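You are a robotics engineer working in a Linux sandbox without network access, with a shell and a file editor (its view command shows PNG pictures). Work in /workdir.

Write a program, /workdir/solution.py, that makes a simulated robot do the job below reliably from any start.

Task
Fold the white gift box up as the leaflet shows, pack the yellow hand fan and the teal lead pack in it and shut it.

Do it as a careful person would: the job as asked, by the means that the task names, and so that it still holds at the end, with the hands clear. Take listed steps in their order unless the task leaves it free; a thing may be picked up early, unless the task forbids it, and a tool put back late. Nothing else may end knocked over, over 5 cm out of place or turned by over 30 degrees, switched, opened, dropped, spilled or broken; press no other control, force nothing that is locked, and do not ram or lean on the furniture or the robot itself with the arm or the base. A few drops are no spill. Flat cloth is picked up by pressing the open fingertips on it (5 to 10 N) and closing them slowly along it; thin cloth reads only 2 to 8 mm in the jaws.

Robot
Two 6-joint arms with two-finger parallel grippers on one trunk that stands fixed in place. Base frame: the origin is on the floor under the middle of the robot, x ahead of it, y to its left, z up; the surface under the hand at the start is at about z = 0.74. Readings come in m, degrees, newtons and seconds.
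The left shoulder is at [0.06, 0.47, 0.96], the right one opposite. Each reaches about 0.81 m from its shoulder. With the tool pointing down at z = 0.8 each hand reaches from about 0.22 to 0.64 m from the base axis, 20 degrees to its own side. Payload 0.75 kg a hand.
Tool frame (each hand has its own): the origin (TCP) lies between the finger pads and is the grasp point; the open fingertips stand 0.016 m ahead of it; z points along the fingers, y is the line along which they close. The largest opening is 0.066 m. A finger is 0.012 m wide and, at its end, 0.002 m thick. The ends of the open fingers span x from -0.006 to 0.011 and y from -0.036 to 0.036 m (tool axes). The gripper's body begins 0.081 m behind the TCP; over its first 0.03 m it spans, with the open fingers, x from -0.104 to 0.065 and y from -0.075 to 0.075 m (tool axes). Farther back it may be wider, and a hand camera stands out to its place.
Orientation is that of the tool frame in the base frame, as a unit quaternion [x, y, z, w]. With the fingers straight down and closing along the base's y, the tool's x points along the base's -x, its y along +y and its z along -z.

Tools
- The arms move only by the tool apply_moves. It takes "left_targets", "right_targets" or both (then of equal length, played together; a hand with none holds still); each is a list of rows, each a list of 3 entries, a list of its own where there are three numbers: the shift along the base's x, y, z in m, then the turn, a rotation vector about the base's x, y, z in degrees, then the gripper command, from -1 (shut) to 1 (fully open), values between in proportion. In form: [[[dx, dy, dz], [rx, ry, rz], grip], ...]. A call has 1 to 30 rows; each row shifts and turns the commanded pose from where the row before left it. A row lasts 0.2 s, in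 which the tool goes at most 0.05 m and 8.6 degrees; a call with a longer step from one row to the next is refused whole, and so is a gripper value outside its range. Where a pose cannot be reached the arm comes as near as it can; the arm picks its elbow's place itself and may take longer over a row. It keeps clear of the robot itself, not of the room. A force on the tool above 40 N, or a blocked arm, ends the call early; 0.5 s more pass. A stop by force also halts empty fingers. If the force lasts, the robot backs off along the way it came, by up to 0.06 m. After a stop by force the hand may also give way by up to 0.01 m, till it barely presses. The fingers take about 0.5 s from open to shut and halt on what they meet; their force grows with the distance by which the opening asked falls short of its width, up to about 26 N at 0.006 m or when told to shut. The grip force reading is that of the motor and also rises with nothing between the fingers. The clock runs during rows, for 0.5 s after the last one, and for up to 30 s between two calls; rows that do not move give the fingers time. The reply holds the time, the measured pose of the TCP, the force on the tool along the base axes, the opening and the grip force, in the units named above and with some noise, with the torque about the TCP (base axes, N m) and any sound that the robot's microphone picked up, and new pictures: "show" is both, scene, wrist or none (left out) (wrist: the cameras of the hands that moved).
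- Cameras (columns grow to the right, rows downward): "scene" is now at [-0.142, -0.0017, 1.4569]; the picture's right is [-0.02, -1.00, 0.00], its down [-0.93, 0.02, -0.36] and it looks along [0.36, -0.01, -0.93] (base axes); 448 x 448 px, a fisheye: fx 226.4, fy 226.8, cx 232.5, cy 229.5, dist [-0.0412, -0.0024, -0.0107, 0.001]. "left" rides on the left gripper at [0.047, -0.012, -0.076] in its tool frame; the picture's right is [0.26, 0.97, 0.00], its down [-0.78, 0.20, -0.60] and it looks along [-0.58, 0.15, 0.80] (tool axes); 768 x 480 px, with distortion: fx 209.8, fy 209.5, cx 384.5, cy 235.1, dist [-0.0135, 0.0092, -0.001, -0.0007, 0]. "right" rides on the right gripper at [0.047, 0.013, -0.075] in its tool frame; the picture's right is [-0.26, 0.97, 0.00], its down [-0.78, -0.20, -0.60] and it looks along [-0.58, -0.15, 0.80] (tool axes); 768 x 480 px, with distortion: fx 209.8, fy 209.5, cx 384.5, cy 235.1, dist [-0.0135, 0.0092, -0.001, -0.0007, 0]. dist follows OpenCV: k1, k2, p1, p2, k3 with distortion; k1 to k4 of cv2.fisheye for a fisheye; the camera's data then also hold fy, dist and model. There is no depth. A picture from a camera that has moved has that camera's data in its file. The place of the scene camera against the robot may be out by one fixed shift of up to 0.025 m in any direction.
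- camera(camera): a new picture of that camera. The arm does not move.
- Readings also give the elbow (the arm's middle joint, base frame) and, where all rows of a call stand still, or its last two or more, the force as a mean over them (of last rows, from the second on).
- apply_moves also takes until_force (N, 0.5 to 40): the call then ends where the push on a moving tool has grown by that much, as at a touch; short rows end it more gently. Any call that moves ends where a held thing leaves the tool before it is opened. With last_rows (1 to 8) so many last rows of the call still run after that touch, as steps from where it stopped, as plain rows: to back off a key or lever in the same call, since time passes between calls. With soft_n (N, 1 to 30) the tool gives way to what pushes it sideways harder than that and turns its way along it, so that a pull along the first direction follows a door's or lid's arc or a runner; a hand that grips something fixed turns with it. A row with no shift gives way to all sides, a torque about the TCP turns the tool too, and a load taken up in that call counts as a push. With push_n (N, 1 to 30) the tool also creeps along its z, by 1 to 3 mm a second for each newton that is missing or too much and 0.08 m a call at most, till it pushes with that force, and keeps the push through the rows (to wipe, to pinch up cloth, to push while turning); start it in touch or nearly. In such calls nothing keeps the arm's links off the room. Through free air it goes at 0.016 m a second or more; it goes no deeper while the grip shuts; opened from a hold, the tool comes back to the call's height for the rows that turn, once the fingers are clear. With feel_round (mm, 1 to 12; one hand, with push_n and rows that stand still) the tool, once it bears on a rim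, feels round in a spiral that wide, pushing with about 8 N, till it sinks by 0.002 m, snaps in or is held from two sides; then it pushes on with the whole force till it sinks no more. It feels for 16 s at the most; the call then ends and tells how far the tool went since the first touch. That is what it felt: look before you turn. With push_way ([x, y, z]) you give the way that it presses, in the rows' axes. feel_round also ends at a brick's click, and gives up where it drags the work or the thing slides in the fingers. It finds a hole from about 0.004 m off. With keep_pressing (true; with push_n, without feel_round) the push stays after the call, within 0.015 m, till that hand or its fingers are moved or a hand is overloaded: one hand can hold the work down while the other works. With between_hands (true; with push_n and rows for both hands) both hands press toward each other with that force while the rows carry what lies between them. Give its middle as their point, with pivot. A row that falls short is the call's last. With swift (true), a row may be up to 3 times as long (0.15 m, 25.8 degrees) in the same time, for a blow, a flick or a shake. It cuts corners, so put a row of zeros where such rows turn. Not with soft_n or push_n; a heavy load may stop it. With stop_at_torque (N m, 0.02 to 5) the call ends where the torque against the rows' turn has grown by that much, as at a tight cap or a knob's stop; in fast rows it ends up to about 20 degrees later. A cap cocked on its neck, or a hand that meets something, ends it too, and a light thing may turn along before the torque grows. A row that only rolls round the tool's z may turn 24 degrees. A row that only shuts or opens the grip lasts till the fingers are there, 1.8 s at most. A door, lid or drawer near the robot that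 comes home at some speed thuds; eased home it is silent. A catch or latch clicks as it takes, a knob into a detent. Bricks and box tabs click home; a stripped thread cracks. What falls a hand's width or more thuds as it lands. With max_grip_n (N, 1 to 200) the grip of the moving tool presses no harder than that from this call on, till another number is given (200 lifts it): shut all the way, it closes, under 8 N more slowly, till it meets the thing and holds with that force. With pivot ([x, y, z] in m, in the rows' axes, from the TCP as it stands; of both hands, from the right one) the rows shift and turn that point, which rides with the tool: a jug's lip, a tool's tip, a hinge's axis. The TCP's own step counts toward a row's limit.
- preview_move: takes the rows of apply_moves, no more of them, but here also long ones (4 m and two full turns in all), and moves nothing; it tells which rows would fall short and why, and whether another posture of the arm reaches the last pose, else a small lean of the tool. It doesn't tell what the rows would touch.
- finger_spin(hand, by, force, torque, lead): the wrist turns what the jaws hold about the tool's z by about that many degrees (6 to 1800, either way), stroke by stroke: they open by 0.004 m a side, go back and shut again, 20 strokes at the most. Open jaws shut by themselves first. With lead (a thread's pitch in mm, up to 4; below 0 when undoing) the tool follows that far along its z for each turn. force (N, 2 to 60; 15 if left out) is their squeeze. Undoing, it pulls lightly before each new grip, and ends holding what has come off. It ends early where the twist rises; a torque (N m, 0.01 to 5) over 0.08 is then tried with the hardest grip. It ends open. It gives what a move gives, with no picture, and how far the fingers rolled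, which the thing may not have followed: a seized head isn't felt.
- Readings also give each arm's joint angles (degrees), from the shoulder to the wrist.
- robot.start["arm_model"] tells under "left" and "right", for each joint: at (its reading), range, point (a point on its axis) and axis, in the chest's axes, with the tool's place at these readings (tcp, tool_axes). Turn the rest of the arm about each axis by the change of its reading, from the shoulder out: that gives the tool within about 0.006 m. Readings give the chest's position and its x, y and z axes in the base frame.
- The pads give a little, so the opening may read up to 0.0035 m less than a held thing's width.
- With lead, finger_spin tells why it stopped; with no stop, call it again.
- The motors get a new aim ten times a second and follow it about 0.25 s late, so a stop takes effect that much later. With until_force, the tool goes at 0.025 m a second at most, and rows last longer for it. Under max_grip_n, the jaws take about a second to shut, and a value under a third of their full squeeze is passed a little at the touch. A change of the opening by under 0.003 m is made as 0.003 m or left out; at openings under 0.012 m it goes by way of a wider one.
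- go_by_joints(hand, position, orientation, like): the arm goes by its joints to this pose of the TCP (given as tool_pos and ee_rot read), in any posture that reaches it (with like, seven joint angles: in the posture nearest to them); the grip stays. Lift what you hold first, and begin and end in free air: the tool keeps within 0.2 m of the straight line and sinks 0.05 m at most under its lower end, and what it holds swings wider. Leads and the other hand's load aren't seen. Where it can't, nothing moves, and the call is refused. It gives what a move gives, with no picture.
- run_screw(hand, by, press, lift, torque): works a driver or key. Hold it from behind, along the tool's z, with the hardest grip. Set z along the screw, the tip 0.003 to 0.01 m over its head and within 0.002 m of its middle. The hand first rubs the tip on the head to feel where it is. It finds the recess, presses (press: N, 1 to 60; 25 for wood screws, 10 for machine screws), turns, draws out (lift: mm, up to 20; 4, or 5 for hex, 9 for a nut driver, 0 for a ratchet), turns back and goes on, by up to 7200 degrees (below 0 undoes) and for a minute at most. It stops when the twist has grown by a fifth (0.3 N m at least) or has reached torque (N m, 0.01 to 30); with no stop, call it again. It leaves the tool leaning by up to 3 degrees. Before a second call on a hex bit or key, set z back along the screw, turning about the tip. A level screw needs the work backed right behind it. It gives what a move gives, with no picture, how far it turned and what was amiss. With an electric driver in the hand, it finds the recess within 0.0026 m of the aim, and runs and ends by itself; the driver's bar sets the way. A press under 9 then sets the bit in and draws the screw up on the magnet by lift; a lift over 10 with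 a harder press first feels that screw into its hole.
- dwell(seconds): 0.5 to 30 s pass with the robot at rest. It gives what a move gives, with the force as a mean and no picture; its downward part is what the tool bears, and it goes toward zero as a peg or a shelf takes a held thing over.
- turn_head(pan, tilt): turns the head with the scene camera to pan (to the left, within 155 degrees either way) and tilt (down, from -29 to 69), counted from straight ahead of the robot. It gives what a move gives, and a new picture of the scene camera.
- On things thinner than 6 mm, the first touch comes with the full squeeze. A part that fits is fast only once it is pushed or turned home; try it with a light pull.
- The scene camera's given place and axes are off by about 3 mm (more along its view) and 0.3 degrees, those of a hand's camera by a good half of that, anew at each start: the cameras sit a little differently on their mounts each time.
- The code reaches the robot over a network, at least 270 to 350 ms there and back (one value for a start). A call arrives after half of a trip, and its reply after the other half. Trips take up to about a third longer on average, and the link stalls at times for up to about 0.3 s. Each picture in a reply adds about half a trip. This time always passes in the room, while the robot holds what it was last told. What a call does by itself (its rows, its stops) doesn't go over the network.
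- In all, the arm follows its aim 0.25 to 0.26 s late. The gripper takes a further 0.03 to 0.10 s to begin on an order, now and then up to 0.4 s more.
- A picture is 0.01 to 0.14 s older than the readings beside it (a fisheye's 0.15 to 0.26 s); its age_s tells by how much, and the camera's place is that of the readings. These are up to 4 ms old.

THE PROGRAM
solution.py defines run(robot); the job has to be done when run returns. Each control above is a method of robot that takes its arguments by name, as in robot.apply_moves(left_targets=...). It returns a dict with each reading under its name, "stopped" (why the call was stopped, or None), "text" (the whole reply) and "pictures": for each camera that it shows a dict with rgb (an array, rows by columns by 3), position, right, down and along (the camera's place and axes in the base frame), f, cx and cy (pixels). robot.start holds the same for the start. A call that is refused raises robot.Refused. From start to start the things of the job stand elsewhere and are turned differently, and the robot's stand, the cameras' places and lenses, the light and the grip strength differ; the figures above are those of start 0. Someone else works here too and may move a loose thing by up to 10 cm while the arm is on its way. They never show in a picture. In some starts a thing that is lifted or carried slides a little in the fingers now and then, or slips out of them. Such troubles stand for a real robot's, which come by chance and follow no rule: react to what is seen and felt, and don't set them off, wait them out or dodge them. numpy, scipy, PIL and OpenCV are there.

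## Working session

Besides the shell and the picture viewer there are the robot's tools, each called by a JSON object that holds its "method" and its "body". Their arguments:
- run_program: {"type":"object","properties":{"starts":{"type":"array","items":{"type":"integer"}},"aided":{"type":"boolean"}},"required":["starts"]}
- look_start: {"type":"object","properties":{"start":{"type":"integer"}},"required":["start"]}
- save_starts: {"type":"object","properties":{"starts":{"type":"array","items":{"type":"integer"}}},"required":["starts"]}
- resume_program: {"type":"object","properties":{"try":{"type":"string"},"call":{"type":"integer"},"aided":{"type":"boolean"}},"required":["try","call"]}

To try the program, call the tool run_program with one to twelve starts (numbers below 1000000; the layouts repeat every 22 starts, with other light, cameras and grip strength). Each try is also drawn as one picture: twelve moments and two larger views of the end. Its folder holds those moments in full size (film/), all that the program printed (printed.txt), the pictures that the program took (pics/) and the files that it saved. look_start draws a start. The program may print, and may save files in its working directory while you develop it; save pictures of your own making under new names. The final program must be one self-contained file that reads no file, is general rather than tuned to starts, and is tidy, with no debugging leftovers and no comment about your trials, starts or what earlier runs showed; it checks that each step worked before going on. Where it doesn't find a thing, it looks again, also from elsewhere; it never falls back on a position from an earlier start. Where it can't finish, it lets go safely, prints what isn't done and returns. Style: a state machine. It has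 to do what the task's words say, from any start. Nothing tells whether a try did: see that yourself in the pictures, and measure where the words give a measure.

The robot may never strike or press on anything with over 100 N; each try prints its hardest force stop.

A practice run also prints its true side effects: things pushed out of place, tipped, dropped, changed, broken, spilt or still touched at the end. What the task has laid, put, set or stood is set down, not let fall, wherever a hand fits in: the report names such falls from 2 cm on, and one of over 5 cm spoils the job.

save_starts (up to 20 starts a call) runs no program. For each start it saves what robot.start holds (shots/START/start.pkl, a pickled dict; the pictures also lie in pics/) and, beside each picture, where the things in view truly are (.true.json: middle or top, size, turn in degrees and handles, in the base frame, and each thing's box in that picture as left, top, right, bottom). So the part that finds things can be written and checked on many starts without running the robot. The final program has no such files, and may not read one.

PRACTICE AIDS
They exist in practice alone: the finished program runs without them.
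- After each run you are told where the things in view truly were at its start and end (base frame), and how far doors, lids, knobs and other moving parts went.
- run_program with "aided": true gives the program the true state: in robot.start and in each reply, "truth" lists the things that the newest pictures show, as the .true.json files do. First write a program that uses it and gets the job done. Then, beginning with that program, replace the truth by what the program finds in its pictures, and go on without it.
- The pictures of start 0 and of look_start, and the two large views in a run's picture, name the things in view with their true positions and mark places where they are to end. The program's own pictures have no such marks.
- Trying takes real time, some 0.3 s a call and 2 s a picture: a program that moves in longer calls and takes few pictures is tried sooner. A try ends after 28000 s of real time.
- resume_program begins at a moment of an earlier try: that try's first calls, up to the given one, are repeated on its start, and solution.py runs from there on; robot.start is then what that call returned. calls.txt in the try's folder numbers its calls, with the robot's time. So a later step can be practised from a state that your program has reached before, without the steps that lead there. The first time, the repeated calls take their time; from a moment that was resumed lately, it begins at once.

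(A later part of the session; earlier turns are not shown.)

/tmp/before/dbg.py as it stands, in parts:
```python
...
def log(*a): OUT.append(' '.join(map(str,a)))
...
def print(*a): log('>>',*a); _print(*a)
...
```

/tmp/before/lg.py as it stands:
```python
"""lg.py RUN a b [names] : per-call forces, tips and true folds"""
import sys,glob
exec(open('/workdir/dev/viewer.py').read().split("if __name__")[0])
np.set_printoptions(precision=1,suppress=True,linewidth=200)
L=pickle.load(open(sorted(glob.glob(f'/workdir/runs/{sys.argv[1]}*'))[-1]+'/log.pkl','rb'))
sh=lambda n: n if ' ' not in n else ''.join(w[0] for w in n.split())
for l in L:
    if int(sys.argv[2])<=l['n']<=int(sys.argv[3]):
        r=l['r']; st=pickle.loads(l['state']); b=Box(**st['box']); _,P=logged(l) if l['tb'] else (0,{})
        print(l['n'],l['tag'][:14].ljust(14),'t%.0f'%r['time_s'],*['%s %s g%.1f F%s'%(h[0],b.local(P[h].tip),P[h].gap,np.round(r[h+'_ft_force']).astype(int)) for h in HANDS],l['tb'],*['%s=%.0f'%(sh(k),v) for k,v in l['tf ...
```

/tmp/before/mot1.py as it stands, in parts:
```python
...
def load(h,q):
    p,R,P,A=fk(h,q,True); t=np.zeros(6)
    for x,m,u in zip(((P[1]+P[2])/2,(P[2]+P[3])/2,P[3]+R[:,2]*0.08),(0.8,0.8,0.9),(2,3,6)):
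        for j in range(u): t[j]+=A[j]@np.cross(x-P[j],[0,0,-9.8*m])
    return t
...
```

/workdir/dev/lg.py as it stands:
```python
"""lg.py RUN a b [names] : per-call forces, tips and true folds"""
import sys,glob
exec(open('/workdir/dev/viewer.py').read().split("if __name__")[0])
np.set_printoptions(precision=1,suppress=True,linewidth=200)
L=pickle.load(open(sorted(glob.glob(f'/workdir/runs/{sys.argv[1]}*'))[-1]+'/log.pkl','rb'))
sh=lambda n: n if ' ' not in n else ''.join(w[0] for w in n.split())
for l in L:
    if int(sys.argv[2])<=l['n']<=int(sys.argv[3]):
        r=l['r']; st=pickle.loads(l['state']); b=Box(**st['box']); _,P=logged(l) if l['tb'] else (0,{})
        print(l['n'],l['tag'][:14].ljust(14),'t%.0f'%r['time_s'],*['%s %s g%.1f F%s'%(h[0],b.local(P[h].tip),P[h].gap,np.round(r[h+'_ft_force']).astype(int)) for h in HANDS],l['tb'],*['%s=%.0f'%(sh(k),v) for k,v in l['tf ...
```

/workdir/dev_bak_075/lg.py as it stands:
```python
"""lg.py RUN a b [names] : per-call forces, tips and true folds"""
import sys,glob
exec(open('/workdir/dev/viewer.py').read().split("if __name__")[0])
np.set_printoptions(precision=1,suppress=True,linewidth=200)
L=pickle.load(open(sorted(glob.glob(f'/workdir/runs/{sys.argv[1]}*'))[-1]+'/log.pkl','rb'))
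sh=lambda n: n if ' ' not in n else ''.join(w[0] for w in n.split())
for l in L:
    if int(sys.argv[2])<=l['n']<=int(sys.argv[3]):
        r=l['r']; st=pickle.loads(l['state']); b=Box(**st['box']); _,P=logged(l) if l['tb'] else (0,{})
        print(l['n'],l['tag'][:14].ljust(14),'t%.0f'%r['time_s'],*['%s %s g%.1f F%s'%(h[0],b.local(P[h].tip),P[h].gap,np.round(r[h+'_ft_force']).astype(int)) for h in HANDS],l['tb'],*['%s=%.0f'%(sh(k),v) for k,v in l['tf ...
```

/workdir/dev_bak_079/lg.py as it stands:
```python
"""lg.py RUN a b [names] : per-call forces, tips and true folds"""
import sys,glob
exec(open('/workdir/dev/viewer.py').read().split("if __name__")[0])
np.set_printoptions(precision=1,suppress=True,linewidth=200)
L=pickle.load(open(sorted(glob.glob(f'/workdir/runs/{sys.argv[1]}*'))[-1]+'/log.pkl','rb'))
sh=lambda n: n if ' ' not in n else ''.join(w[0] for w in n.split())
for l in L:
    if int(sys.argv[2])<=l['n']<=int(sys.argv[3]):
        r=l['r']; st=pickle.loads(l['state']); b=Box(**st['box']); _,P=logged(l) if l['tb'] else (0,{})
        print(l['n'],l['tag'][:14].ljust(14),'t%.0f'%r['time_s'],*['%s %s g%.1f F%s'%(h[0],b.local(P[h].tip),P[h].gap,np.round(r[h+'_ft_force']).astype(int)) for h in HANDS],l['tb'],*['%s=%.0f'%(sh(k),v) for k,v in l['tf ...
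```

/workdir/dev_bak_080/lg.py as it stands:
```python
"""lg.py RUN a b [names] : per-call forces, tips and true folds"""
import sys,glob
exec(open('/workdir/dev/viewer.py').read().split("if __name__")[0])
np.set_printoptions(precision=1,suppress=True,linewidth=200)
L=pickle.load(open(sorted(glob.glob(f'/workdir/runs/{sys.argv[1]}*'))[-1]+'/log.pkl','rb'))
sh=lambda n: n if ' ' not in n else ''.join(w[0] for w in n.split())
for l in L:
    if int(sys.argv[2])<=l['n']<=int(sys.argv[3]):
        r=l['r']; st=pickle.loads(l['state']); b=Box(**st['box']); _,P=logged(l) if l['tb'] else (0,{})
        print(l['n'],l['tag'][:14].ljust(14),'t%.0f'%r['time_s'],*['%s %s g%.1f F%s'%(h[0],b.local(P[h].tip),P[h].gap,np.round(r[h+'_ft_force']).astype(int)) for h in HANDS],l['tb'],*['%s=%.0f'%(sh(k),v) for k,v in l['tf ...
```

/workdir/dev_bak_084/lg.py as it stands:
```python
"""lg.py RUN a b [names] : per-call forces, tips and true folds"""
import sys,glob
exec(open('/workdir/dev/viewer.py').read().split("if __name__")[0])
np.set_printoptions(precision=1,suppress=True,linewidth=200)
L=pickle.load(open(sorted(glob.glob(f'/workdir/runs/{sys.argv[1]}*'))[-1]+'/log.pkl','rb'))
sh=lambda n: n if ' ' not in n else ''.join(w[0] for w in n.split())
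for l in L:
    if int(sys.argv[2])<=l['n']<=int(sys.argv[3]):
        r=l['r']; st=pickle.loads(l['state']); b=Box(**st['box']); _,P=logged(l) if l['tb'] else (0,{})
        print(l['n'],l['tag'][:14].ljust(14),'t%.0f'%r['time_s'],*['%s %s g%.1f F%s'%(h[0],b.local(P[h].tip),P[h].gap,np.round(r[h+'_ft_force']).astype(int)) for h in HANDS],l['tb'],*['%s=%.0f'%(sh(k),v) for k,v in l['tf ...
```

```bash
cd /workdir; for s in 92 93 94 95 96 97 98 101 103; do echo "##### $s"; sed -n '/== tuck the flap in/,/== press the lid/p' runs/085_start$s/dbg.txt | tail -n 13 | sed 's/fan=([^)]*)//; s/pack=([^)]*)//' | cut -c1-130; done
```

```text
##### 92
#309 tuck_flap l e[ 0 -1  2] | flap=53 lid=21
#310 tuck_flap l e[1 1 2] | flap=63 lid=29
#311 tuck_flap l e[ 1  1 -2] | flap=82 lid=32
#312 tuck_flap l e[ 5  6 -4] | back=89 flap=101 lid=35
#313 tuck_flap l e[ 9  6 -3] | flap=113 lid=33
  . roof 119 119
#314 tuck_flap r e[ 0 -2  0] | 
#315 tuck_flap l e[1 0 3] | lid=41
#316 tuck_flap l e[2 0 3] | lid=51
#317 tuck_flap l e[3 1 2] | box=(382,5,-1.0,0)  lid=60 
  . roof 146 124
#318 tuck_flap l e[-4  1 -2] | back=91 box=(384,5,-2.0,0)  flap=104 lid=71 
== press the lid shut 318 t738
##### 93
#336 tuck_flap l e[-1  0  3] | flap=53 lid=20
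#337 tuck_flap l e[1 1 3] | flap=65 lid=27
#338 tuck_flap l e[1 1 0] | flap=82 lid=30
#339 tuck_flap l e[ 5  5 -3] | back=89 flap=101 lid=34
#340 tuck_flap l e[10  6 -3] | flap=120 lid=31
  . roof 121 124
#341 tuck_flap r e[-1  0  1] | 
#342 tuck_flap l e[1 0 3] | lid=39
#343 tuck_flap l e[2 0 2] | lid=48
#344 tuck_flap l e[3 1 3] | flap=122 lid=56
  . roof 144 126
#345 tuck_flap l e[-3  0  0] | back=91 flap=106 lid=67
== press the lid shut 345 t789
##### 94
#329 tuck_flap l e[0 1 4] | flap=48 lid=21
#330 tuck_flap l e[1 1 4] | flap=54 lid=31
#331 tuck_flap l e[2 1 0] | flap=74 lid=36
#332 tuck_flap l e[4 4 0] | back=88 flap=94 lid=41
#333 tuck_flap l e[7 4 0] | back=86 flap=110 lid=38
  . roof 121 118
#334 tuck_flap r e[-1 -2  1] | 
#335 tuck_flap l e[2 1 5] | back=88 lid=41
#336 tuck_flap l e[2 1 4] | flap=112 lid=50
#337 tuck_flap l e[2 1 3] | lid=58
  . roof 144 120
#338 tuck_flap l e[-4  0  3] | back=91 flap=106 lid=65
== press the lid shut 338 t795
##### 95
#325 tuck_flap l e[0 0 1] | lid=23
#326 tuck_flap l e[0 0 1] | flap=57 lid=33
#327 tuck_flap l e[1 2 0] | flap=73 lid=37
#328 tuck_flap l e[4 4 0] | back=88 flap=95 lid=41
#329 tuck_flap l e[ 5  5 -2] | flap=110
  . roof 123 118
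#330 tuck_flap r e[-1 -1  0] | 
#331 tuck_flap l e[1 1 2] | flap=112 lid=45
#332 tuck_flap l e[0 1 1] | lid=53
#333 tuck_flap l e[1 2 1] | back=90 box=(389,2,-1.0,0)  flap=108 lid=59 
  . roof 146 120
#334 tuck_flap l e[-4  0  0] | flap=105 lid=69
== press the lid shut 334 t748
##### 96
#309 tuck_flap l e[0 1 2] | flap=64 lid=28
#310 tuck_flap l e[1 1 0] | flap=82 lid=31
#311 tuck_flap l e[5 4 0] | flap=100
  !! 312 stopped in row 7 (left hand): the held thing left the tool; the commanded pose is now the measured one []
#315 tuck_flap l e[7 4 0] |  flap=113 lid=34
  . roof 122 118
#316 tuck_flap r e[ 2 -3 -1] |  flap=110 
#317 tuck_flap l e[0 0 2] | lid=42
#318 tuck_flap l e[0 0 1] | lid=50
#319 tuck_flap l e[1 2 2] | box=(377,3,-1.0,0) lid=58
  . roof 145 119
#320 tuck_flap l e[-5  1 -2] | flap=105 lid=69
== press the lid shut 320 t752
##### 97
#322 tuck_flap l e[0 2 3] | flap=59 lid=30
#323 tuck_flap l e[ 2  2 -2] | flap=78 lid=34
#324 tuck_flap l e[ 5  4 -2] | back=89 flap=97 lid=38
#325 tuck_flap l e[ 8  5 -3] | flap=113
  . roof 122 122
#326 tuck_flap r e[-1 -2  0] | lt=88
  !! 327 stopped in row 3 (left hand): the held thing left the tool; the commanded pose is now the measured one []
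#330 tuck_flap l e[0 0 6] | flap=111 lid=42
#331 tuck_flap l e[2 1 3] | box=(384,-5,0.0,0)  flap=113 lid=51 
#332 tuck_flap l e[4 2 3] | box=(387,-4,-1.0,0)  lid=59 
  . roof 143 127
#333 tuck_flap l e[-3  1  0] | back=91 flap=105 lid=69
== press the lid shut 333 t756
##### 98
#315 tuck_flap l e[1 0 4] | flap=56 lid=19
#316 tuck_flap l e[1 1 3] | flap=67 lid=27
#317 tuck_flap l e[ 1  1 -2] | flap=86 lid=30
#318 tuck_flap l e[ 5  5 -3] | flap=105 lid=33
#319 tuck_flap l e[ 7  5 -3] | flap=113
  . roof 119 116
#320 tuck_flap r e[2 0 0] | back=88
#321 tuck_flap l e[2 1 3] |  lid=40
#322 tuck_flap l e[2 1 3] | box=(382,-2,-1.0,0) lid=50 
#323 tuck_flap l e[2 2 0] | box=(385,-1,-1.0,0)  lid=63 
  . roof 149 124
#324 tuck_flap l e[-2  1  1] | back=91 box=(387,-1,-1.0,0) flap=105 lid=69 
== press the lid shut 324 t744
##### 101
#351 tuck_flap l e[ 2 -1  2] | flap=65 lid=28
#352 tuck_flap l e[ 2  0 -2] | flap=84 lid=32
#353 tuck_flap l e[ 6  4 -2] | flap=103 lid=34
#354 tuck_flap l e[ 8  4 -2] | back=88 flap=113
  . roof 119 118
#355 tuck_flap r e[-1  0 -2] | 
#356 tuck_flap l e[2 0 3] |  lid=43
#357 tuck_flap l e[3 0 4] | lid=52
  !! 358 stopped in row 4 (left hand): the held thing left the tool; the commanded pose is now the measured one []
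#361 tuck_flap l e[ 2 -2  2] | box=(377,1,0.0,0)  lid=61 
  . roof 147 123
#362 tuck_flap l e[-2  0  1] | back=91 flap=106 lid=68
== press the lid shut 362 t810
##### 103
#300 tuck_flap l e[ 0 -1  3] | flap=55 lid=20
#301 tuck_flap l e[1 0 2] | flap=67 lid=27
#302 tuck_flap l e[ 2  0 -1] | flap=85 lid=30
#303 tuck_flap l e[ 6  5 -3] | flap=105 lid=33
#304 tuck_flap l e[ 8  5 -4] | flap=113 lid=31
  . roof 119 117
#305 tuck_flap r e[ 0 -2 -1] | back=88
#306 tuck_flap l e[2 0 2] | box=(366,-2,1.0,0) lid=41
#307 tuck_flap l e[2 0 3] |  lid=49 
#308 tuck_flap l e[4 2 0] | back=90 box=(374,0,-1.0,0)  lid=61 
  . roof 147 125
#309 tuck_flap l e[-2  0  0] | flap=105 lid=69
== press the lid shut 309 t717
```

```bash
cd /workdir; cat dev/p1_arm.py
```

```text
"""Fold the white gift box, pack the hand fan and the lead pack in it, and shut it."""
import re
from collections import Counter
from collections.abc import Callable
from dataclasses import dataclass
from functools import partial

import cv2
import numpy as np
from scipy.spatial.transform import Rotation

# ---------------------------------------------------------------- geometry and kinematics
# Lengths are in mm and angles in degrees throughout; only the robot's own calls use metres.

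HANDS = ('left', 'right')
SIDE = {'left': 1, 'right': -1}
OTHER = {'left': 'right', 'right': 'left'}
TABLE = 740.0
TRUNK_X, TRUNK_Z = 180.0, 830.0             # the edge of the robot's trunk, which overhangs the table
UP = np.array([0.0, 0.0, 1.0])
TIP = np.array([2.5, 0.0, 16.0])            # middle of the shut fingertips in the tool frame
UPPER_ARM = np.array([59.55, 0.0, 300.0])
FOREARM, WRIST = 300.0, 199.8
SPIN_LIMIT = 172


def sin(a):
    return np.sin(np.radians(a))


def cos(a):
    return np.cos(np.radians(a))


def atan2(y, x):
    return np.degrees(np.arctan2(y, x))


def wrap(a):
    return (a + 180) % 360 - 180


def unit(v):
    v = np.asarray(v, float)
    return v / (np.linalg.norm(v, axis=-1, keepdims=True) + 1e-12)


def rot_x(a):
    return np.array([[1, 0, 0], [0, cos(a), -sin(a)], [0, sin(a), cos(a)]])


def rot_y(a):
    return np.array([[cos(a), 0, sin(a)], [0, 1, 0], [-sin(a), 0, cos(a)]])


def rot_z(a):
    return np.array([[cos(a), -sin(a), 0], [sin(a), cos(a), 0], [0, 0, 1]])


def to_matrix(v):
    return Rotation.from_rotvec(v, degrees=True).as_matrix()


def to_vector(R):
    return Rotation.from_matrix(R).as_rotvec(degrees=True)


def tool_axes(along, closing):
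    """Tool orientation with the fingers along one direction and closing as near as can be along another."""
    z = unit(along)
    y = unit(closing - z * np.dot(closing, z))
    return np.array([np.cross(y, z), y, z]).T


def shoulder(hand):
    return np.array([60.0, 470.0 * SIDE[hand], 960.0])


def chain(hand, q):
    """Elbow, wrist, tool orientation and the six joint axes."""
    s = SIDE[hand]
    waist = rot_z(-s * q[0])
    upper = waist @ rot_y(q[1])
    fore = upper @ rot_y(q[2])
    rolled = fore @ rot_z(-s * q[3])
    R = rolled @ rot_y(q[4]) @ rot_z(-s * q[5])
    elbow = shoulder(hand) + upper @ UPPER_ARM
    axes = [-s * UP, waist[:, 1], waist[:, 1], -s * fore[:, 2], rolled[:, 1], -s * R[:, 2]]
    return elbow, elbow + fore[:, 2] * FOREARM, R, axes


def forward(hand, q):
    _, wrist, R, _ = chain(hand, q)
    return wrist + R[:, 2] * WRIST, R


def inverse(hand, p, R, near=None):
    """Joint angles for a TCP pose, with the wrist bent as at `near` or else down; None if it is out of reach."""
    s = SIDE[hand]
    w = p - R[:, 2] * WRIST - shoulder(hand)
    upper, offset = np.linalg.norm(UPPER_ARM), atan2(UPPER_ARM[0], UPPER_ARM[2])
    c = (w @ w - upper ** 2 - FOREARM ** 2) / (2 * upper * FOREARM)
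    if abs(c) > 1:
        return None
    bend, waist = np.degrees(np.arccos(c)), atan2(w[1], w[0])
    lift = atan2(np.hypot(w[0], w[1]), w[2]) - atan2(FOREARM * sin(bend), upper + FOREARM * c) - offset
    M = (rot_z(waist) @ rot_y(lift + bend + offset)).T @ R
    pitch = np.degrees(np.arccos(np.clip(M[2, 2], -1, 1)))
    roll, spin = -s * atan2(M[1, 2], M[0, 2]), -s * atan2(M[2, 1], -M[2, 0])
    arm = [-s * waist, lift, bend + offset]
    postures = [np.array(arm + [roll, pitch, spin]), np.array(arm + [wrap(roll + 180), -pitch, wrap(spin + 180)])]
    return postures[0] if near is None else min(postures, key=lambda q: np.abs(wrap(q - near)).sum())


def motor_aim(hand, q, lean):
    """The aim under which the soft joints come to rest at q; lean (-1 to 1) is the way each one last turned."""
    elbow, wrist, R, axes = chain(hand, q)
    origins = [shoulder(hand)] * 2 + [elbow] + [wrist] * 3
    weights = (((origins[0] + elbow) / 2, 7.8, 2), ((elbow + wrist) / 2, 7.8, 3), (wrist + R[:, 2] * 80, 8.8, 6))
    load = np.array([sum(axes[j] @ np.cross(at - origins[j], -UP) * n for at, n, upto in weights if j < upto)
                     for j in range(6)]) / 1000
    friction = np.array([0.11, 0.15 + 0.14 * abs(load[1]), 0.33, 0.13, 0.23, 0.18])
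    return q + friction * lean - load * [0, 0.19, 0.13, 0.6, 0.3, 0]
```

```bash
cd /workdir; cat dev/p4_move.py
```

```text
# ---------------------------------------------------------------- moving

class Trouble(Exception):
    """A step did not go as it should."""


class Pose:
    """Middle of the fingertips, tool axes, opening of the jaws, and the force that the tips are to exert."""

    def __init__(self, tip, axes, gap=0.0, force=(0, 0, 0)):
        self.tip, self.axes, self.gap, self.force = np.array(tip, float), axes, gap, np.array(force, float)

    def but(self, by=(0, 0, 0), **changes):
        pose = Pose(**{**vars(self), **changes})
        pose.tip = pose.tip + by
        return pose

    def turned(self, centre, vector):
        R = to_matrix(vector)
        return Pose(centre + R @ (self.tip - centre), R @ self.axes, self.gap, R @ self.force)

    def toward(self, goal, share):
        turn = to_matrix(to_vector(goal.axes @ self.axes.T) * share)
        return Pose(self.tip + (goal.tip - self.tip) * share, turn @ self.axes,
                    self.gap + (goal.gap - self.gap) * share, self.force + (goal.force - self.force) * share)

    def shift_to(self, goal):
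        return np.linalg.norm(goal.tip - self.tip)

    def turn_to(self, goal):
        return np.linalg.norm(to_vector(goal.axes @ self.axes.T))

    def rows_to(self, goal, step, turn):
        return max(self.shift_to(goal) / step, self.turn_to(goal) / turn, np.linalg.norm(goal.force - self.force) / 4)

    def joints(self, hand, near=None):
        return inverse(hand, self.tip - self.axes @ TIP, self.axes, near)


def levers(hand, q):
    """Torque about each joint (N m) for each newton at the fingertips."""
    elbow, wrist, R, axes = chain(hand, q)
    tip = wrist + R @ (TIP + [0, 0, WRIST])
    return np.cross(axes, tip - np.array([shoulder(hand)] * 2 + [elbow] + [wrist] * 3)) / 1000


class Arms:
    """Moves the fingertips to true poses, allowing for the soft joints and the errors of their readings."""

    STIFFNESS = np.radians([43, 265, 227, 10, 37, 10])      # of the joints, in N m a degree

    def __init__(self, robot):
        self.robot, self.reply, self.sight = robot, robot.start, Sight()
        self.aim = {hand: self.read_pose(hand) for hand in HANDS}
        self.goal = {hand: self.pose(hand) for hand in HANDS}
        self.lean = {hand: np.zeros(6) for hand in HANDS}
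        self.trim = {hand: np.zeros(6) for hand in HANDS}
        self.clicks = 0

    def call(self, control, **arguments):
        try:
            reply = getattr(self.robot, control)(**arguments)
        except self.robot.Refused as refusal:
            raise Trouble(f'{control} was refused: {refusal}') from refusal
        self.reply = {**self.reply, 'pictures': {}, **reply}
        self.clicks += sum(line.count('click') for line in reply['text'].splitlines() if line.startswith('heard'))
        return self.reply

    def read_pose(self, hand):
        position, orientation = self.reply[hand + '_tool_pos'], self.reply[hand + '_ee_rot']
        return np.array(position) * 1000, Rotation.from_quat(orientation).as_matrix()

    def offsets(self, hand):
        return self.sight.error[hand][:6]

    def joints(self, hand):
        q = joint_readings(self.reply, hand)
        exact = inverse(hand, *self.read_pose(hand), q)
        return (q if exact is None or np.abs(exact - q).max() > 2 else exact) + self.offsets(hand)

    def gap(self, hand):
        return self.reply[hand + '_width'] * 1000

    def pose(self, hand):
        p, R = forward(hand, self.joints(hand))
        return Pose(p + R @ TIP, R, self.gap(hand))

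    def stance(self, hand):
        """Where a hand has got to, with the opening that it was told."""
        return self.pose(hand).but(gap=self.goal[hand].gap)

    def solve(self, hand, pose, near):
        """The joint angles for a pose that are next to `near`, with the wrist's spin kept off its stop."""
        q = pose.joints(hand, near)
        if q is None:
            raise Trouble(f'the {hand} hand cannot reach {pose.tip.round()}')
        q[5] = np.clip(near[5] + wrap(q[5] - near[5]), *(self.offsets(hand)[5] + np.array([-1, 1]) * SPIN_LIMIT))
        return q

    def goal_joints(self, hand):
        return self.solve(hand, self.goal[hand], self.joints(hand))

    def jump(self, hand, pose):
        """Goes to a pose by the joints, which also puts the robot's aim and ours in step again."""
        q = self.solve(hand, pose, self.joints(hand))
        p, R = self._aim(hand, pose, q)
        self.call('go_by_joints', hand=hand, position=(p / 1000).tolist(),
                  orientation=Rotation.from_matrix(R).as_quat().tolist(),
                  like=np.insert(q - self.offsets(hand), 2, 0).tolist())
        self.aim[hand], self.goal[hand] = (p, R), pose

    def _aim(self, hand, pose, q):
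        aim = motor_aim(hand, q - self.offsets(hand), self.lean[hand]) + self.trim[hand]
        return forward(hand, aim + levers(hand, q) @ pose.force / self.STIFFNESS)

    def _row(self, hand, pose, q):
        """The row that takes the aim on to pose, and the joints there."""
        after = self.solve(hand, pose, q)
        self.lean[hand] = np.clip(self.lean[hand] + (after - q) / 0.04, -1, 1)
        p, R = self._aim(hand, pose, after)
        shift, turn = p - self.aim[hand][0], to_vector(R @ self.aim[hand][1].T)
        if np.linalg.norm(shift) + np.linalg.norm(turn) < 1e-6:
            shift, turn = np.zeros(3), np.zeros(3)
        share = min(1, 49 / (np.linalg.norm(shift) + 1e-9), 8.5 / (np.linalg.norm(turn) + 1e-9))
        self.aim[hand] = (self.aim[hand][0] + shift * share, to_matrix(turn * share) @ self.aim[hand][1])
        grip = float(np.clip(pose.gap / 33 - 1, -1, 1))
        return [(shift * share / 1000).tolist(), (turn * share).tolist(), grip], after

    def _steps(self, paths, step, turn):
        """The poses of each hand from row to row."""
        paths = {hand: [self.goal[hand]] + (path if isinstance(path, list) else [path]) for hand, path in paths.items()}
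        steps = []
        for i in range(1, max(map(len, paths.values()))):
            legs = {hand: (path[min(i, len(path)) - 1], path[min(i, len(path) - 1)]) for hand, path in paths.items()}
            count = 1 + int(max(a.rows_to(b, step, turn) for a, b in legs.values()) - 1e-6)
            steps += [{hand: a.toward(b, k / count) for hand, (a, b) in legs.items()} for k in range(1, count + 1)]
        return steps

    def move(self, paths, step=30, turn=7, rest=0, show='none', sliding=False, **options):
        """Takes each hand in paths through its poses, by at most step mm and turn degrees in 0.2 s.

        One jolt on the way is borne with. With sliding, card may also slip out of the jaws."""
        steps, jolts = self._steps(paths, step, turn), 0
        if any(pose.joints(hand) is None for poses in steps for hand, pose in poses.items()):
            raise Trouble('a pose is out of reach')
        steps += steps[-1:] * rest
        while steps:
            targets = {}
            for hand in paths:
                q, targets[hand + '_targets'] = self.goal_joints(hand), []
                for poses in steps[:30]:
                    row, q = self._row(hand, poses[hand], q)
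                    targets[hand + '_targets'].append(row)
                    self.goal[hand] = poses[hand]
            self.call('apply_moves', show=show if len(steps) <= 30 else 'none', **targets, **options)
            why = self.reply['stopped'] or ('a pose is out of reach' if 'out of reach' in self.reply['text'] else '')
            if not why:
                steps = steps[30:]
                continue
            self.recover(paths)
            jolts += 'force' in why
            row = re.search(r'row (\d+)', why)
            if not row or not (sliding if 'left the tool' in why else 'force' in why and jolts < 2):
                raise Trouble(why)
            steps = steps[min(int(row.group(1)), len(steps) - 1):]

    def recover(self, moved):
        """After a stop, which makes both arms go slack: those that moved stay put, the other resumes its goal."""
        goals = {**self.goal, **{hand: self.stance(hand) for hand in moved}}
        for hand in sorted(HANDS, key=lambda hand: hand in moved):
            try:
                self.jump(hand, goals[hand])
            except Trouble:
                self.aim[hand], self.goal[hand] = self.read_pose(hand), self.stance(hand)

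    def shortfall(self, hand):
        return self.goal_joints(hand) - self.joints(hand)

    def settle(self, *hands):
        """In free air: nudges joints that friction has caught off their goal, and learns what they still lack."""
        caught = [hand for hand in hands if self.pose(hand).shift_to(self.goal[hand]) > 3]
        for hand in caught:
            short = self.shortfall(hand)
            self.lean[hand] = np.where(np.abs(short) > 0.12, np.sign(short), self.lean[hand])
        if caught:
            self.move({hand: self.goal[hand] for hand in caught}, rest=2)
        for hand in hands:
            self.trim[hand] = self.trim[hand] + 0.7 * np.clip(self.shortfall(hand), -0.5, 0.5)

    def view(self, camera):
        if camera not in self.reply['pictures']:
            self.call('camera', camera=camera)
        view = View(camera, self.reply)
        view.locate(self.sight.error[camera])
        return view
```

```bash
cd /workdir; cat > dev/q7.py <<'E'
"""tuck statistics"""
import sys,glob,pickle,numpy as np
for d in sorted(glob.glob('/workdir/runs/0[678]*_start*')):
    try: L=pickle.load(open(d+'/log.pkl','rb')); T=open(d+'/dbg.txt').read().split('\n')
    except Exception: continue
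    a=[int(t.split()[-2]) for t in T if t.startswith('== tuck')]; b=[int(t.split()[-2]) for t in T if t.startswith('== press')]
    if not a or not b: continue
    S=[l for l in L if a[0]<l['n']<=b[0] and l['tb']]
    if not S: continue
    k=[i for i,l in enumerate(S) if l['tf'].get('flap',0)>107]
    if not k: print(d[-13:],'never'); continue
    S2=S[k[0]:]
    print(d[-13:],'x',S[0]['tb'][0],'dx',[l['tb'][0]-S[0]['tb'][0] for l in S2 if l['control']=='apply_moves'][-6:],'flapmin %.0f'%min(l['tf']['flap'] for l in S2[:-1]),'end %.0f'%S[-1]['tf']['flap'],'lid@roof %.0f back %.0f'%(S2[0]['tf']['lid'],S2[0]['tf']['back']),'stops',sum(bool(l['r']['stopped']) for l in S2))
E
python3 dev/q7.py
```

```text
s/076_start38 x 380 dx [0, 0, 0, 0, 0, 0] flapmin 105 end 105 lid@roof 39 back 87 stops 0
s/076_start39 x 378 dx [0, 0, 0, 0, 0, 0] flapmin 105 end 105 lid@roof 41 back 86 stops 0
s/076_start40 x 376 dx [0, 1, 1, 1, 1, 5] flapmin 108 end 106 lid@roof 30 back 88 stops 1
s/076_start41 x 385 dx [0, 0, 0, 0, 0, 0] flapmin 106 end 106 lid@roof 36 back 88 stops 0
s/076_start43 x 375 dx [0, 0, 0, 0, 0, 0] flapmin 105 end 105 lid@roof 37 back 88 stops 0
s/078_start42 x 385 dx [0, 0, 0, 0, 6, 6] flapmin 113 end 104 lid@roof 40 back 86 stops 0
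s/079_start44 x 377 dx [0, 0, 0, 0, 8, 8] flapmin 109 end 106 lid@roof 38 back 88 stops 0
s/079_start45 x 385 dx [0, 0, 0, 0, 0, 0] flapmin 120 end 106 lid@roof 32 back 89 stops 0
s/079_start46 x 376 dx [0, 0, 0, 0, 7, 7] flapmin 109 end 105 lid@roof 34 back 88 stops 1
s/079_start47 x 379 dx [0, 0, 1, 1, 9, 9] flapmin 107 end 104 lid@roof 43 back 86 stops 0
s/079_start48 x 380 dx [0, 0, 0, 0, 8, 8] flapmin 110 end 105 lid@roof 38 back 87 stops 1
s/079_start49 x 374 dx [0, 0, 0, 1, 1, 0] flapmin 118 end 104 lid@roof 36 back 89 stops 0
s/079_start50 x 379 dx [0, 1, 1, 1, 8, 8] flapmin 107 end 106 lid@roof 36 back 87 stops 0
s/079_start51 x 382 dx [0, 0, 0, 0, 4, 4] flapmin 110 end 105 lid@roof 37 back 87 stops 1
s/079_start52 x 375 dx [1, 1, 1, 1, 1, 1] flapmin 107 end 107 lid@roof 33 back 88 stops 1
s/079_start53 x 379 dx [0, 0, 0, 4, 6, 6] flapmin 106 end 102 lid@roof 36 back 89 stops 1
s/079_start54 x 382 dx [0, 0, 0, 1, 11, 11] flapmin 107 end 105 lid@roof 38 back 87 stops 0
s/079_start55 x 383 dx [1, 1, 2, 8, 8] flapmin 105 end 105 lid@roof 42 back 87 stops 0
s/080_start60 x 384 dx [-2, -2, -2, -2, 5, 4] flapmin 65 end 104 lid@roof 39 back 87 stops 0
s/080_start61 x 375 dx [0, 0, 2, 3, 5, 5] flapmin 113 end 104 lid@roof 33 back 89 stops 0
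s/080_start62 x 369 dx [0, 0, 0, 1, 7, 7] flapmin 108 end 105 lid@roof 36 back 88 stops 1
s/080_start63 x 374 dx [0, 0, 2, 2, 5, 5] flapmin 113 end 105 lid@roof 35 back 88 stops 0
s/080_start65 x 369 dx [0, 3, 3, 10, 11, 11] flapmin 106 end 104 lid@roof 38 back 87 stops 1
s/080_start66 never
s/080_start67 x 386 dx [0, 0, 0, 0, 6, 6] flapmin 114 end 105 lid@roof 38 back 87 stops 0
s/081_start68 x 374 dx [0, 0, 1, 1, 13, 13] flapmin 110 end 104 lid@roof 33 back 89 stops 0
s/081_start70 x 379 dx [0, 0, 0, 0, 0, 0] flapmin 114 end 106 lid@roof 36 back 87 stops 0
s/081_start71 x 370 dx [0, 0, 1, 1, 5, 5] flapmin 113 end 104 lid@roof 37 back 88 stops 1
s/081_start72 x 375 dx [0, 0, 0, 0, 0, -10] flapmin 126 end 108 lid@roof 30 back 90 stops 0
s/081_start73 x 385 dx [0, 1, 1, 1, 1, -4] flapmin 117 end 107 lid@roof 35 back 88 stops 0
s/081_start78 x 364 dx [0, 1, 1, 1, 11, 11] flapmin 106 end 105 lid@roof 41 back 86 stops 0
/085_start100 x 370 dx [0, 2, 2, 16, 16, 16] flapmin 94 end 65 lid@roof 35 back 88 stops 1
/085_start101 x 372 dx [0, 0, 1, 4, 5, 5] flapmin 112 end 106 lid@roof 33 back 88 stops 1
/085_start102 x 377 dx [4, 7, 13, 13, 23, 23] flapmin 94 end 66 lid@roof 35 back 87 stops 2
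/085_start103 x 364 dx [0, 1, 2, 3, 10, 10] flapmin 113 end 105 lid@roof 31 back 89 stops 0
s/085_start92 x 378 dx [0, 0, 0, 1, 4, 6] flapmin 113 end 104 lid@roof 33 back 88 stops 0
s/085_start93 x 372 dx [0, 0, 0, 0, 0, 0] flapmin 119 end 106 lid@roof 31 back 90 stops 0
s/085_start94 x 376 dx [0, 0, 0, 0, 0, 0] flapmin 110 end 106 lid@roof 38 back 86 stops 0
s/085_start95 x 383 dx [0, 0, 0, 0, 6, 6] flapmin 108 end 105 lid@roof 40 back 87 stops 0
s/085_start96 x 374 dx [0, 2, 2, 2, 3, 2] flapmin 110 end 105 lid@roof 35 back 88 stops 1
s/085_start97 x 381 dx [0, 0, 0, 3, 6, 6] flapmin 110 end 105 lid@roof 37 back 88 stops 1
s/085_start98 x 380 dx [0, 0, 1, 2, 5, 7] flapmin 113 end 105 lid@roof 32 back 89 stops 0
s/085_start99 x 380 dx [0, 13, 13, 13, 13, 13] flapmin 96 end 61 lid@roof 43 back 85 stops 0
```

```bash
cd /workdir; python3 dev/lg.py 085_start99 336 346 lid flap back front; echo; python3 dev/lg.py 085_start100 331 343 lid flap back front; echo;  python3 dev/lg.py 085_start102 315 329 lid flap back front; echo; python3 dev/lg.py 085_start92 311 319 lid flap back front; echo; python3 dev/lg.py 085_start103 302 310 lid flap back front
```

```text
336 tuck_flap      t770 l [  1.4 -22.1 191.7] g63.8 F[ 10 -11   1] r [ -48.4 -109.    79. ] g0.0 F[ 0  2 19] (380, -3, -2.0, 0) back=90 lid=23 front=90 flap=48
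337 tuck_flap      t772 l [-11.3 -22.1 168.9] g63.8 F[  9 -10   1] r [ -48.4 -109.    79. ] g0.0 F[ 0  2 18] (380, -3, -2.0, 0) back=90 lid=34 front=90 flap=52
338 tuck_flap      t774 l [-11.7 -21.7 148.3] g64.2 F[-1 -1  4] r [ -48.4 -109.    79. ] g0.0 F[ 0  1 18] (380, -3, -2.0, 0) back=90 lid=40 front=90 flap=71
339 tuck_flap      t776 l [ -5.3 -19.2 132.7] g64.3 F[-11   7   3] r [ -48.4 -109.    79. ] g0.0 F[ 0  1 18] (380, -3, -2.0, 0) back=87 lid=46 front=90 flap=91
340 tuck_flap      t780 l [ -0.8 -19.7 134.3] g42.2 F[-6  4  1] r [ -48.4 -109.    79. ] g0.0 F[ 0  1 19] (380, -4, -2.0, 0) back=85 lid=43 front=90 flap=111
341 tuck_flap      t782 l [  0.1 -19.1 134.3] g42.2 F[-4  3  2] r [ -45.5 -146.1  110.5] g0.0 F[ 5  3 -7] (393, -4, -3.0, 0) back=88 lid=43 front=89 flap=99
342 tuck_flap      t783 l [ -6.9 -19.1 130.5] g42.1 F[ 6 -9  0] r [ -45.4 -147.2  111.5] g0.0 F[ 4  3 -6] (393, -4, -3.0, 0) back=88 lid=47 front=89 flap=96
343 tuck_flap      t785 l [-13.3 -20.2 120. ] g42.1 F[  6 -10  -1] r [ -45.9 -147.4  111.1] g0.0 F[ 3  4 -6] (393, -4, -3.0, 0) back=88 lid=55 front=89 flap=97
344 tuck_flap      t786 l [-18.2 -20.4 109.6] g42.1 F[  4 -10  -1] r [ -45.7 -147.3  111.8] g0.0 F[ 4  2 -6] (393, -4, -3.0, 0) back=88 lid=62 front=90 flap=98
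345 tuck_flap      t789 l [-52.3 -22.5 101.9] g66.0 F[-1  2 -4] r [ -45.7 -147.3  111.8] g0.0 F[ 3  2 -6] (393, -4, -3.0, 0) back=91 lid=70 front=90 flap=61
346 press_lid      t790 l [-60.  -22.5  95.1] g66.0 F[-5  9  2] r [ -46.3 -147.6  111.5] g0.0 F[ 3  2 -5] (393, -4, -3.0, 0) back=91 lid=77 front=90 flap=61

331 tuck_flap      t742 l [-12.6 -21.  166. ] g65.3 F[ 8 -9  0] r [ -49.1 -106.8   80.3] g0.0 F[ 2  1 22] (370, -11, 1.0, 0) back=91 lid=30 front=90 flap=61
332 tuck_flap      t743 l [-12.2 -19.7 145.5] g65.3 F[-2 -1  4] r [ -49.1 -106.8   80.3] g0.0 F[ 2  0 22] (370, -11, 1.0, 0) back=90 lid=34 front=90 flap=80
333 tuck_flap      t745 l [ -2.4 -17.7 132.3] g65.6 F[-4  0  5] r [ -49.1 -106.8   80.3] g0.0 F[ 2  1 21] (370, -11, 1.0, 0) back=89 lid=37 front=90 flap=101
334 tuck_flap      t748 l [ -1.1 -17.1 130.6] g46.7 F[-1 -2  5] r [ -48.9 -106.7   81. ] g0.0 F[ 1  1 21] (370, -11, 1.0, 0) back=88 lid=35 front=90 flap=113
335 tuck_flap      t751 l [ -0.1 -16.7 129.7] g46.7 F[-2 -2  5] r [ -47.4 -145.   111.1] g0.0 F[ 5  3 -4] (370, -11, 1.0, 0) back=88 lid=36 front=90 flap=113
336 tuck_flap      t753 l [ -9.  -16.8 124.4] g42.4 F[ 1 -3  2] r [ -47.9 -145.7  111.2] g0.0 F[-1  0  0] (372, -11, 1.0, 1) back=88 lid=51 front=90 flap=109
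337 jump<recover   t754 l [ -9.2 -16.9 124.4] g42.4 F[ 1 -2  1] r [ -47.9 -145.7  111.2] g0.0 F[ 4  1 -5] (372, -11, 1.0, 1) back=88 lid=51 front=90 flap=109
338 jump<recover   t756 l [-11.2 -17.2 123.2] g42.1 F[ 4 -7 -1] r [ -47.7 -145.7  111.8] g0.0 F[ 4  2 -5] (372, -11, 1.0, 0) back=88 lid=51 front=90 flap=107
339 tuck_flap      t756 l [-10.3 -17.5 120. ] g42.4 F[-7  6  1] r [ -47.5 -145.6  112.5] g0.0 F[ 4  2 -6] (372, -11, 1.0, 2) back=88 lid=55 front=90 flap=106
340 tuck_flap      t758 l [-12.3 -15.6 111.2] g42.9 F[ 4 -9 -1] r [ -48.1 -145.8  112.2] g0.0 F[ 3  0 -4] (386, -9, -1.0, 0) back=90 lid=60 front=90 flap=96
341 tuck_flap      t760 l [-17.5 -14.7  99.5] g42.9 F[ 3 -8 -1] r [ -47.9 -145.8  112.8] g0.0 F[ 3  1 -5] (386, -9, -1.0, 0) back=90 lid=68 front=90 flap=94
342 tuck_flap      t762 l [-51.2 -21.4  98.7] g65.9 F[ 0  0 -5] r [ -47.9 -145.8  112.8] g0.0 F[ 2  1 -4] (386, -9, -1.0, 0) back=91 lid=73 front=90 flap=65
343 press_lid      t764 l [-59.3 -22.2  93.5] g65.9 F[-4  7  2] r [ -47.9 -145.8  112.8] g0.0 F[ 2  0 -4] (386, -9, -1.0, 0) back=91 lid=78 front=90 flap=65

315 tuck_flap      t706 l [-11.4 -20.5 149.1] g63.7 F[ 0 -2  3] r [ -46.3 -106.4   77.7] g0.0 F[ 2  2 20] (377, -6, 1.0, 0) back=91 lid=30 flap=83 front=90
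316 tuck_flap      t708 l [ -2.  -15.2 131.9] g63.9 F[-8  5  2] r [ -46.3 -106.4   77.7] g0.0 F[ 1  1 19] (377, -6, 1.0, 0) back=90 lid=35 flap=105 front=90
317 tuck_flap      t711 l [  1.2 -15.2 131.2] g48.3 F[-2  1  5] r [ -46.6 -106.4   77.6] g0.0 F[ 1  1 20] (377, -6, 1.0, 0) back=87 lid=35 flap=113 front=90
318 tuck_flap      t713 l [  1.7 -15.2 131.2] g48.3 F[-2  1  4] r [ -42.  -144.2  110.8] g0.0 F[ 5  3 -6] (377, -6, 1.0, 0) back=87 lid=36 flap=113 front=90
319 tuck_flap      t715 l [ -3.7 -15.3 127.1] g43.7 F[ 2 -2  1] r [ -42.6 -144.8  111.2] g0.0 F[0 0 0] (381, -6, 1.0, 0) back=88 lid=41 flap=113 front=90
320 jump<recover   t716 l [ -3.7 -15.3 127.1] g43.7 F[ 0 -1  2] r [ -42.3 -144.8  111.3] g0.0 F[ 5  1 -6] (381, -6, 1.0, 0) back=88 lid=41 flap=113 front=90
321 jump<recover   t717 l [ -2.9 -15.7 132.1] g43.0 F[ 3 -5 -3] r [ -42.2 -144.7  112. ] g0.0 F[ 5  1 -6] (381, -6, 1.0, 0) back=89 lid=38 flap=113 front=90
322 tuck_flap      t719 l [ -4.4 -16.5 132. ] g42.3 F[ 2 -3  1] r [ -42.7 -144.2  112. ] g0.0 F[2 0 1] (384, -6, 1.0, 0) back=89 lid=44 flap=107 front=90
323 jump<recover   t720 l [ -4.4 -16.5 132. ] g42.3 F[ 2 -2  2] r [ -43.3 -144.4  111.6] g0.0 F[ 5  1 -5] (384, -6, 1.0, 0) back=89 lid=44 flap=107 front=90
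324 jump<recover   t721 l [ -5.7 -17.1 131.6] g42.3 F[-2  3  2] r [ -43.3 -144.4  111.6] g0.0 F[ 5  2 -5] (384, -6, 1.0, 0) back=89 lid=44 flap=106 front=90
325 tuck_flap      t722 l [ -6.8 -13.3 125.2] g42.6 F[ 0 -2  5] r [ -43.1 -144.4  112.3] g0.0 F[ 4  1 -4] (390, -5, -1.0, 0) back=89 lid=48 flap=101 front=90
326 tuck_flap      t724 l [-11.  -13.8 116.6] g42.3 F[ 4 -8 -2] r [ -43.7 -144.6  112. ] g0.0 F[ 4  1 -4] (390, -5, -1.0, 0) back=89 lid=56 flap=103 front=90
327 tuck_flap      t725 l [-14.8 -13.1 101.1] g42.3 F[ 0 -2  3] r [ -43.7 -144.6  112. ] g0.0 F[ 3  1 -4] (400, -4, -2.0, 0) back=90 lid=66 flap=94 front=91
328 tuck_flap      t727 l [-51.1 -21.2 104.1] g66.0 F[ 1 -1 -4] r [ -43.5 -144.5  112.6] g0.0 F[ 2  1 -4] (400, -4, -2.0, 0) back=91 lid=71 flap=66 front=91
329 press_lid      t729 l [-58.4 -21.1  98.4] g66.0 F[-3  4  2] r [ -43.5 -144.5  112.6] g0.0 F[ 3  1 -4] (400, -4, -2.0, 0) back=91 lid=77 flap=66 front=91

311 tuck_flap      t723 l [-12.1 -21.  147.3] g66.0 F[ 0 -3  5] r [ -44.6 -107.7   80.2] g0.0 F[ 2  1 19] (377, 4, -2.0, 0) back=90 lid=32 front=90 flap=82
312 tuck_flap      t725 l [ -2.9 -16.3 130.8] g66.0 F[-9  8  2] r [ -44.6 -107.7   80.2] g0.0 F[ 2  1 19] (377, 4, -2.0, 0) back=89 lid=35 front=90 flap=101
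313 tuck_flap      t728 l [  1.4 -16.1 131.3] g48.4 F[-7  6  0] r [ -44.6 -107.7   80.2] g0.0 F[ 1  2 18] (378, 4, -2.0, 0) back=88 lid=33 front=90 flap=113
314 tuck_flap      t731 l [  1.4 -16.3 131.8] g48.4 F[-6  6  1] r [ -42.  -146.   112.8] g0.0 F[ 4  4 -6] (378, 4, -2.0, 0) back=88 lid=33 front=90 flap=113
315 tuck_flap      t733 l [ -6.1 -16.5 125.3] g45.3 F[ 6 -9 -1] r [ -42.5 -146.2  113.7] g0.0 F[ 4  3 -6] (378, 4, -2.0, 0) back=88 lid=41 front=90 flap=113
316 tuck_flap      t734 l [-11.9 -16.4 114.8] g45.1 F[ 5 -9  0] r [ -42.5 -146.2  113.7] g0.0 F[ 3  3 -6] (379, 4, -2.0, 1) back=88 lid=51 front=90 flap=113
317 tuck_flap      t736 l [-15.5 -15.8 102.2] g44.7 F[-1 -4  4] r [ -42.9 -146.4  114. ] g0.0 F[ 3  3 -6] (382, 5, -1.0, 0) back=89 lid=60 front=90 flap=113
318 tuck_flap      t738 l [-52.7 -20.6  99.3] g66.0 F[-1  2 -5] r [ -42.3 -146.8  114. ] g0.0 F[ 3  2 -5] (384, 5, -2.0, 0) back=91 lid=71 front=89 flap=104
319 press_lid      t740 l [-59.7 -20.5  94.7] g66.0 F[-3  7  2] r [ -42.1 -146.7  114.6] g0.0 F[ 3  1 -5] (384, 5, -2.0, 0) back=91 lid=77 front=89 flap=101

302 tuck_flap      t702 l [-11.3 -21.7 147.9] g65.8 F[ 0 -3  4] r [ -45.2 -106.4   80. ] g0.0 F[ 0  1 18] (364, -3, 1.0, 0) front=90 back=90 lid=30 flap=85
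303 tuck_flap      t703 l [ -1.4 -17.3 131.8] g65.8 F[-4  3  4] r [ -45.2 -106.4   80. ] g0.0 F[ 1  1 19] (364, -3, 1.0, 0) front=90 back=90 lid=33 flap=105
304 tuck_flap      t707 l [  0.4 -17.1 131.1] g50.4 F[-4  1  4] r [ -45.2 -106.4   80. ] g0.0 F[ 1  0 19] (364, -3, 1.0, 0) front=90 back=89 lid=31 flap=113
305 tuck_flap      t709 l [  0.4 -17.1 131.1] g50.1 F[-4  2  4] r [ -41.3 -144.1  111.9] g0.0 F[ 4  4 -6] (365, -3, 1.0, 0) front=90 back=88 lid=32 flap=113
306 tuck_flap      t711 l [ -6.1 -17.  124.5] g47.6 F[ 6 -7  0] r [ -41.  -144.4  112.7] g0.0 F[ 4  3 -7] (366, -2, 1.0, 0) front=90 back=88 lid=41 flap=113
307 tuck_flap      t712 l [-12.4 -17.1 114.4] g47.4 F[ 4 -9  0] r [ -41.6 -144.7  112.4] g0.0 F[ 4  3 -6] (367, -2, 2.0, 0) front=90 back=89 lid=49 flap=113
308 tuck_flap      t714 l [-15.9 -15.4  99.6] g45.1 F[ 0 -1  4] r [ -41.7 -144.7  112.9] g0.0 F[ 4  2 -6] (374, 0, -1.0, 0) front=90 back=90 lid=61 flap=113
309 tuck_flap      t717 l [-51.1 -22.4 101.2] g66.0 F[ 0 -1 -3] r [ -42.3 -144.9  112.5] g0.0 F[ 3  2 -5] (374, 0, -1.0, 0) front=89 back=91 lid=69 flap=105
310 press_lid      t718 l [-58.2 -22.   95.1] g65.8 F[-3  5  2] r [ -42.1 -144.8  113.2] g0.0 F[ 4  1 -4] (374, 0, -1.0, 0) front=89 back=91 lid=77 flap=101
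```

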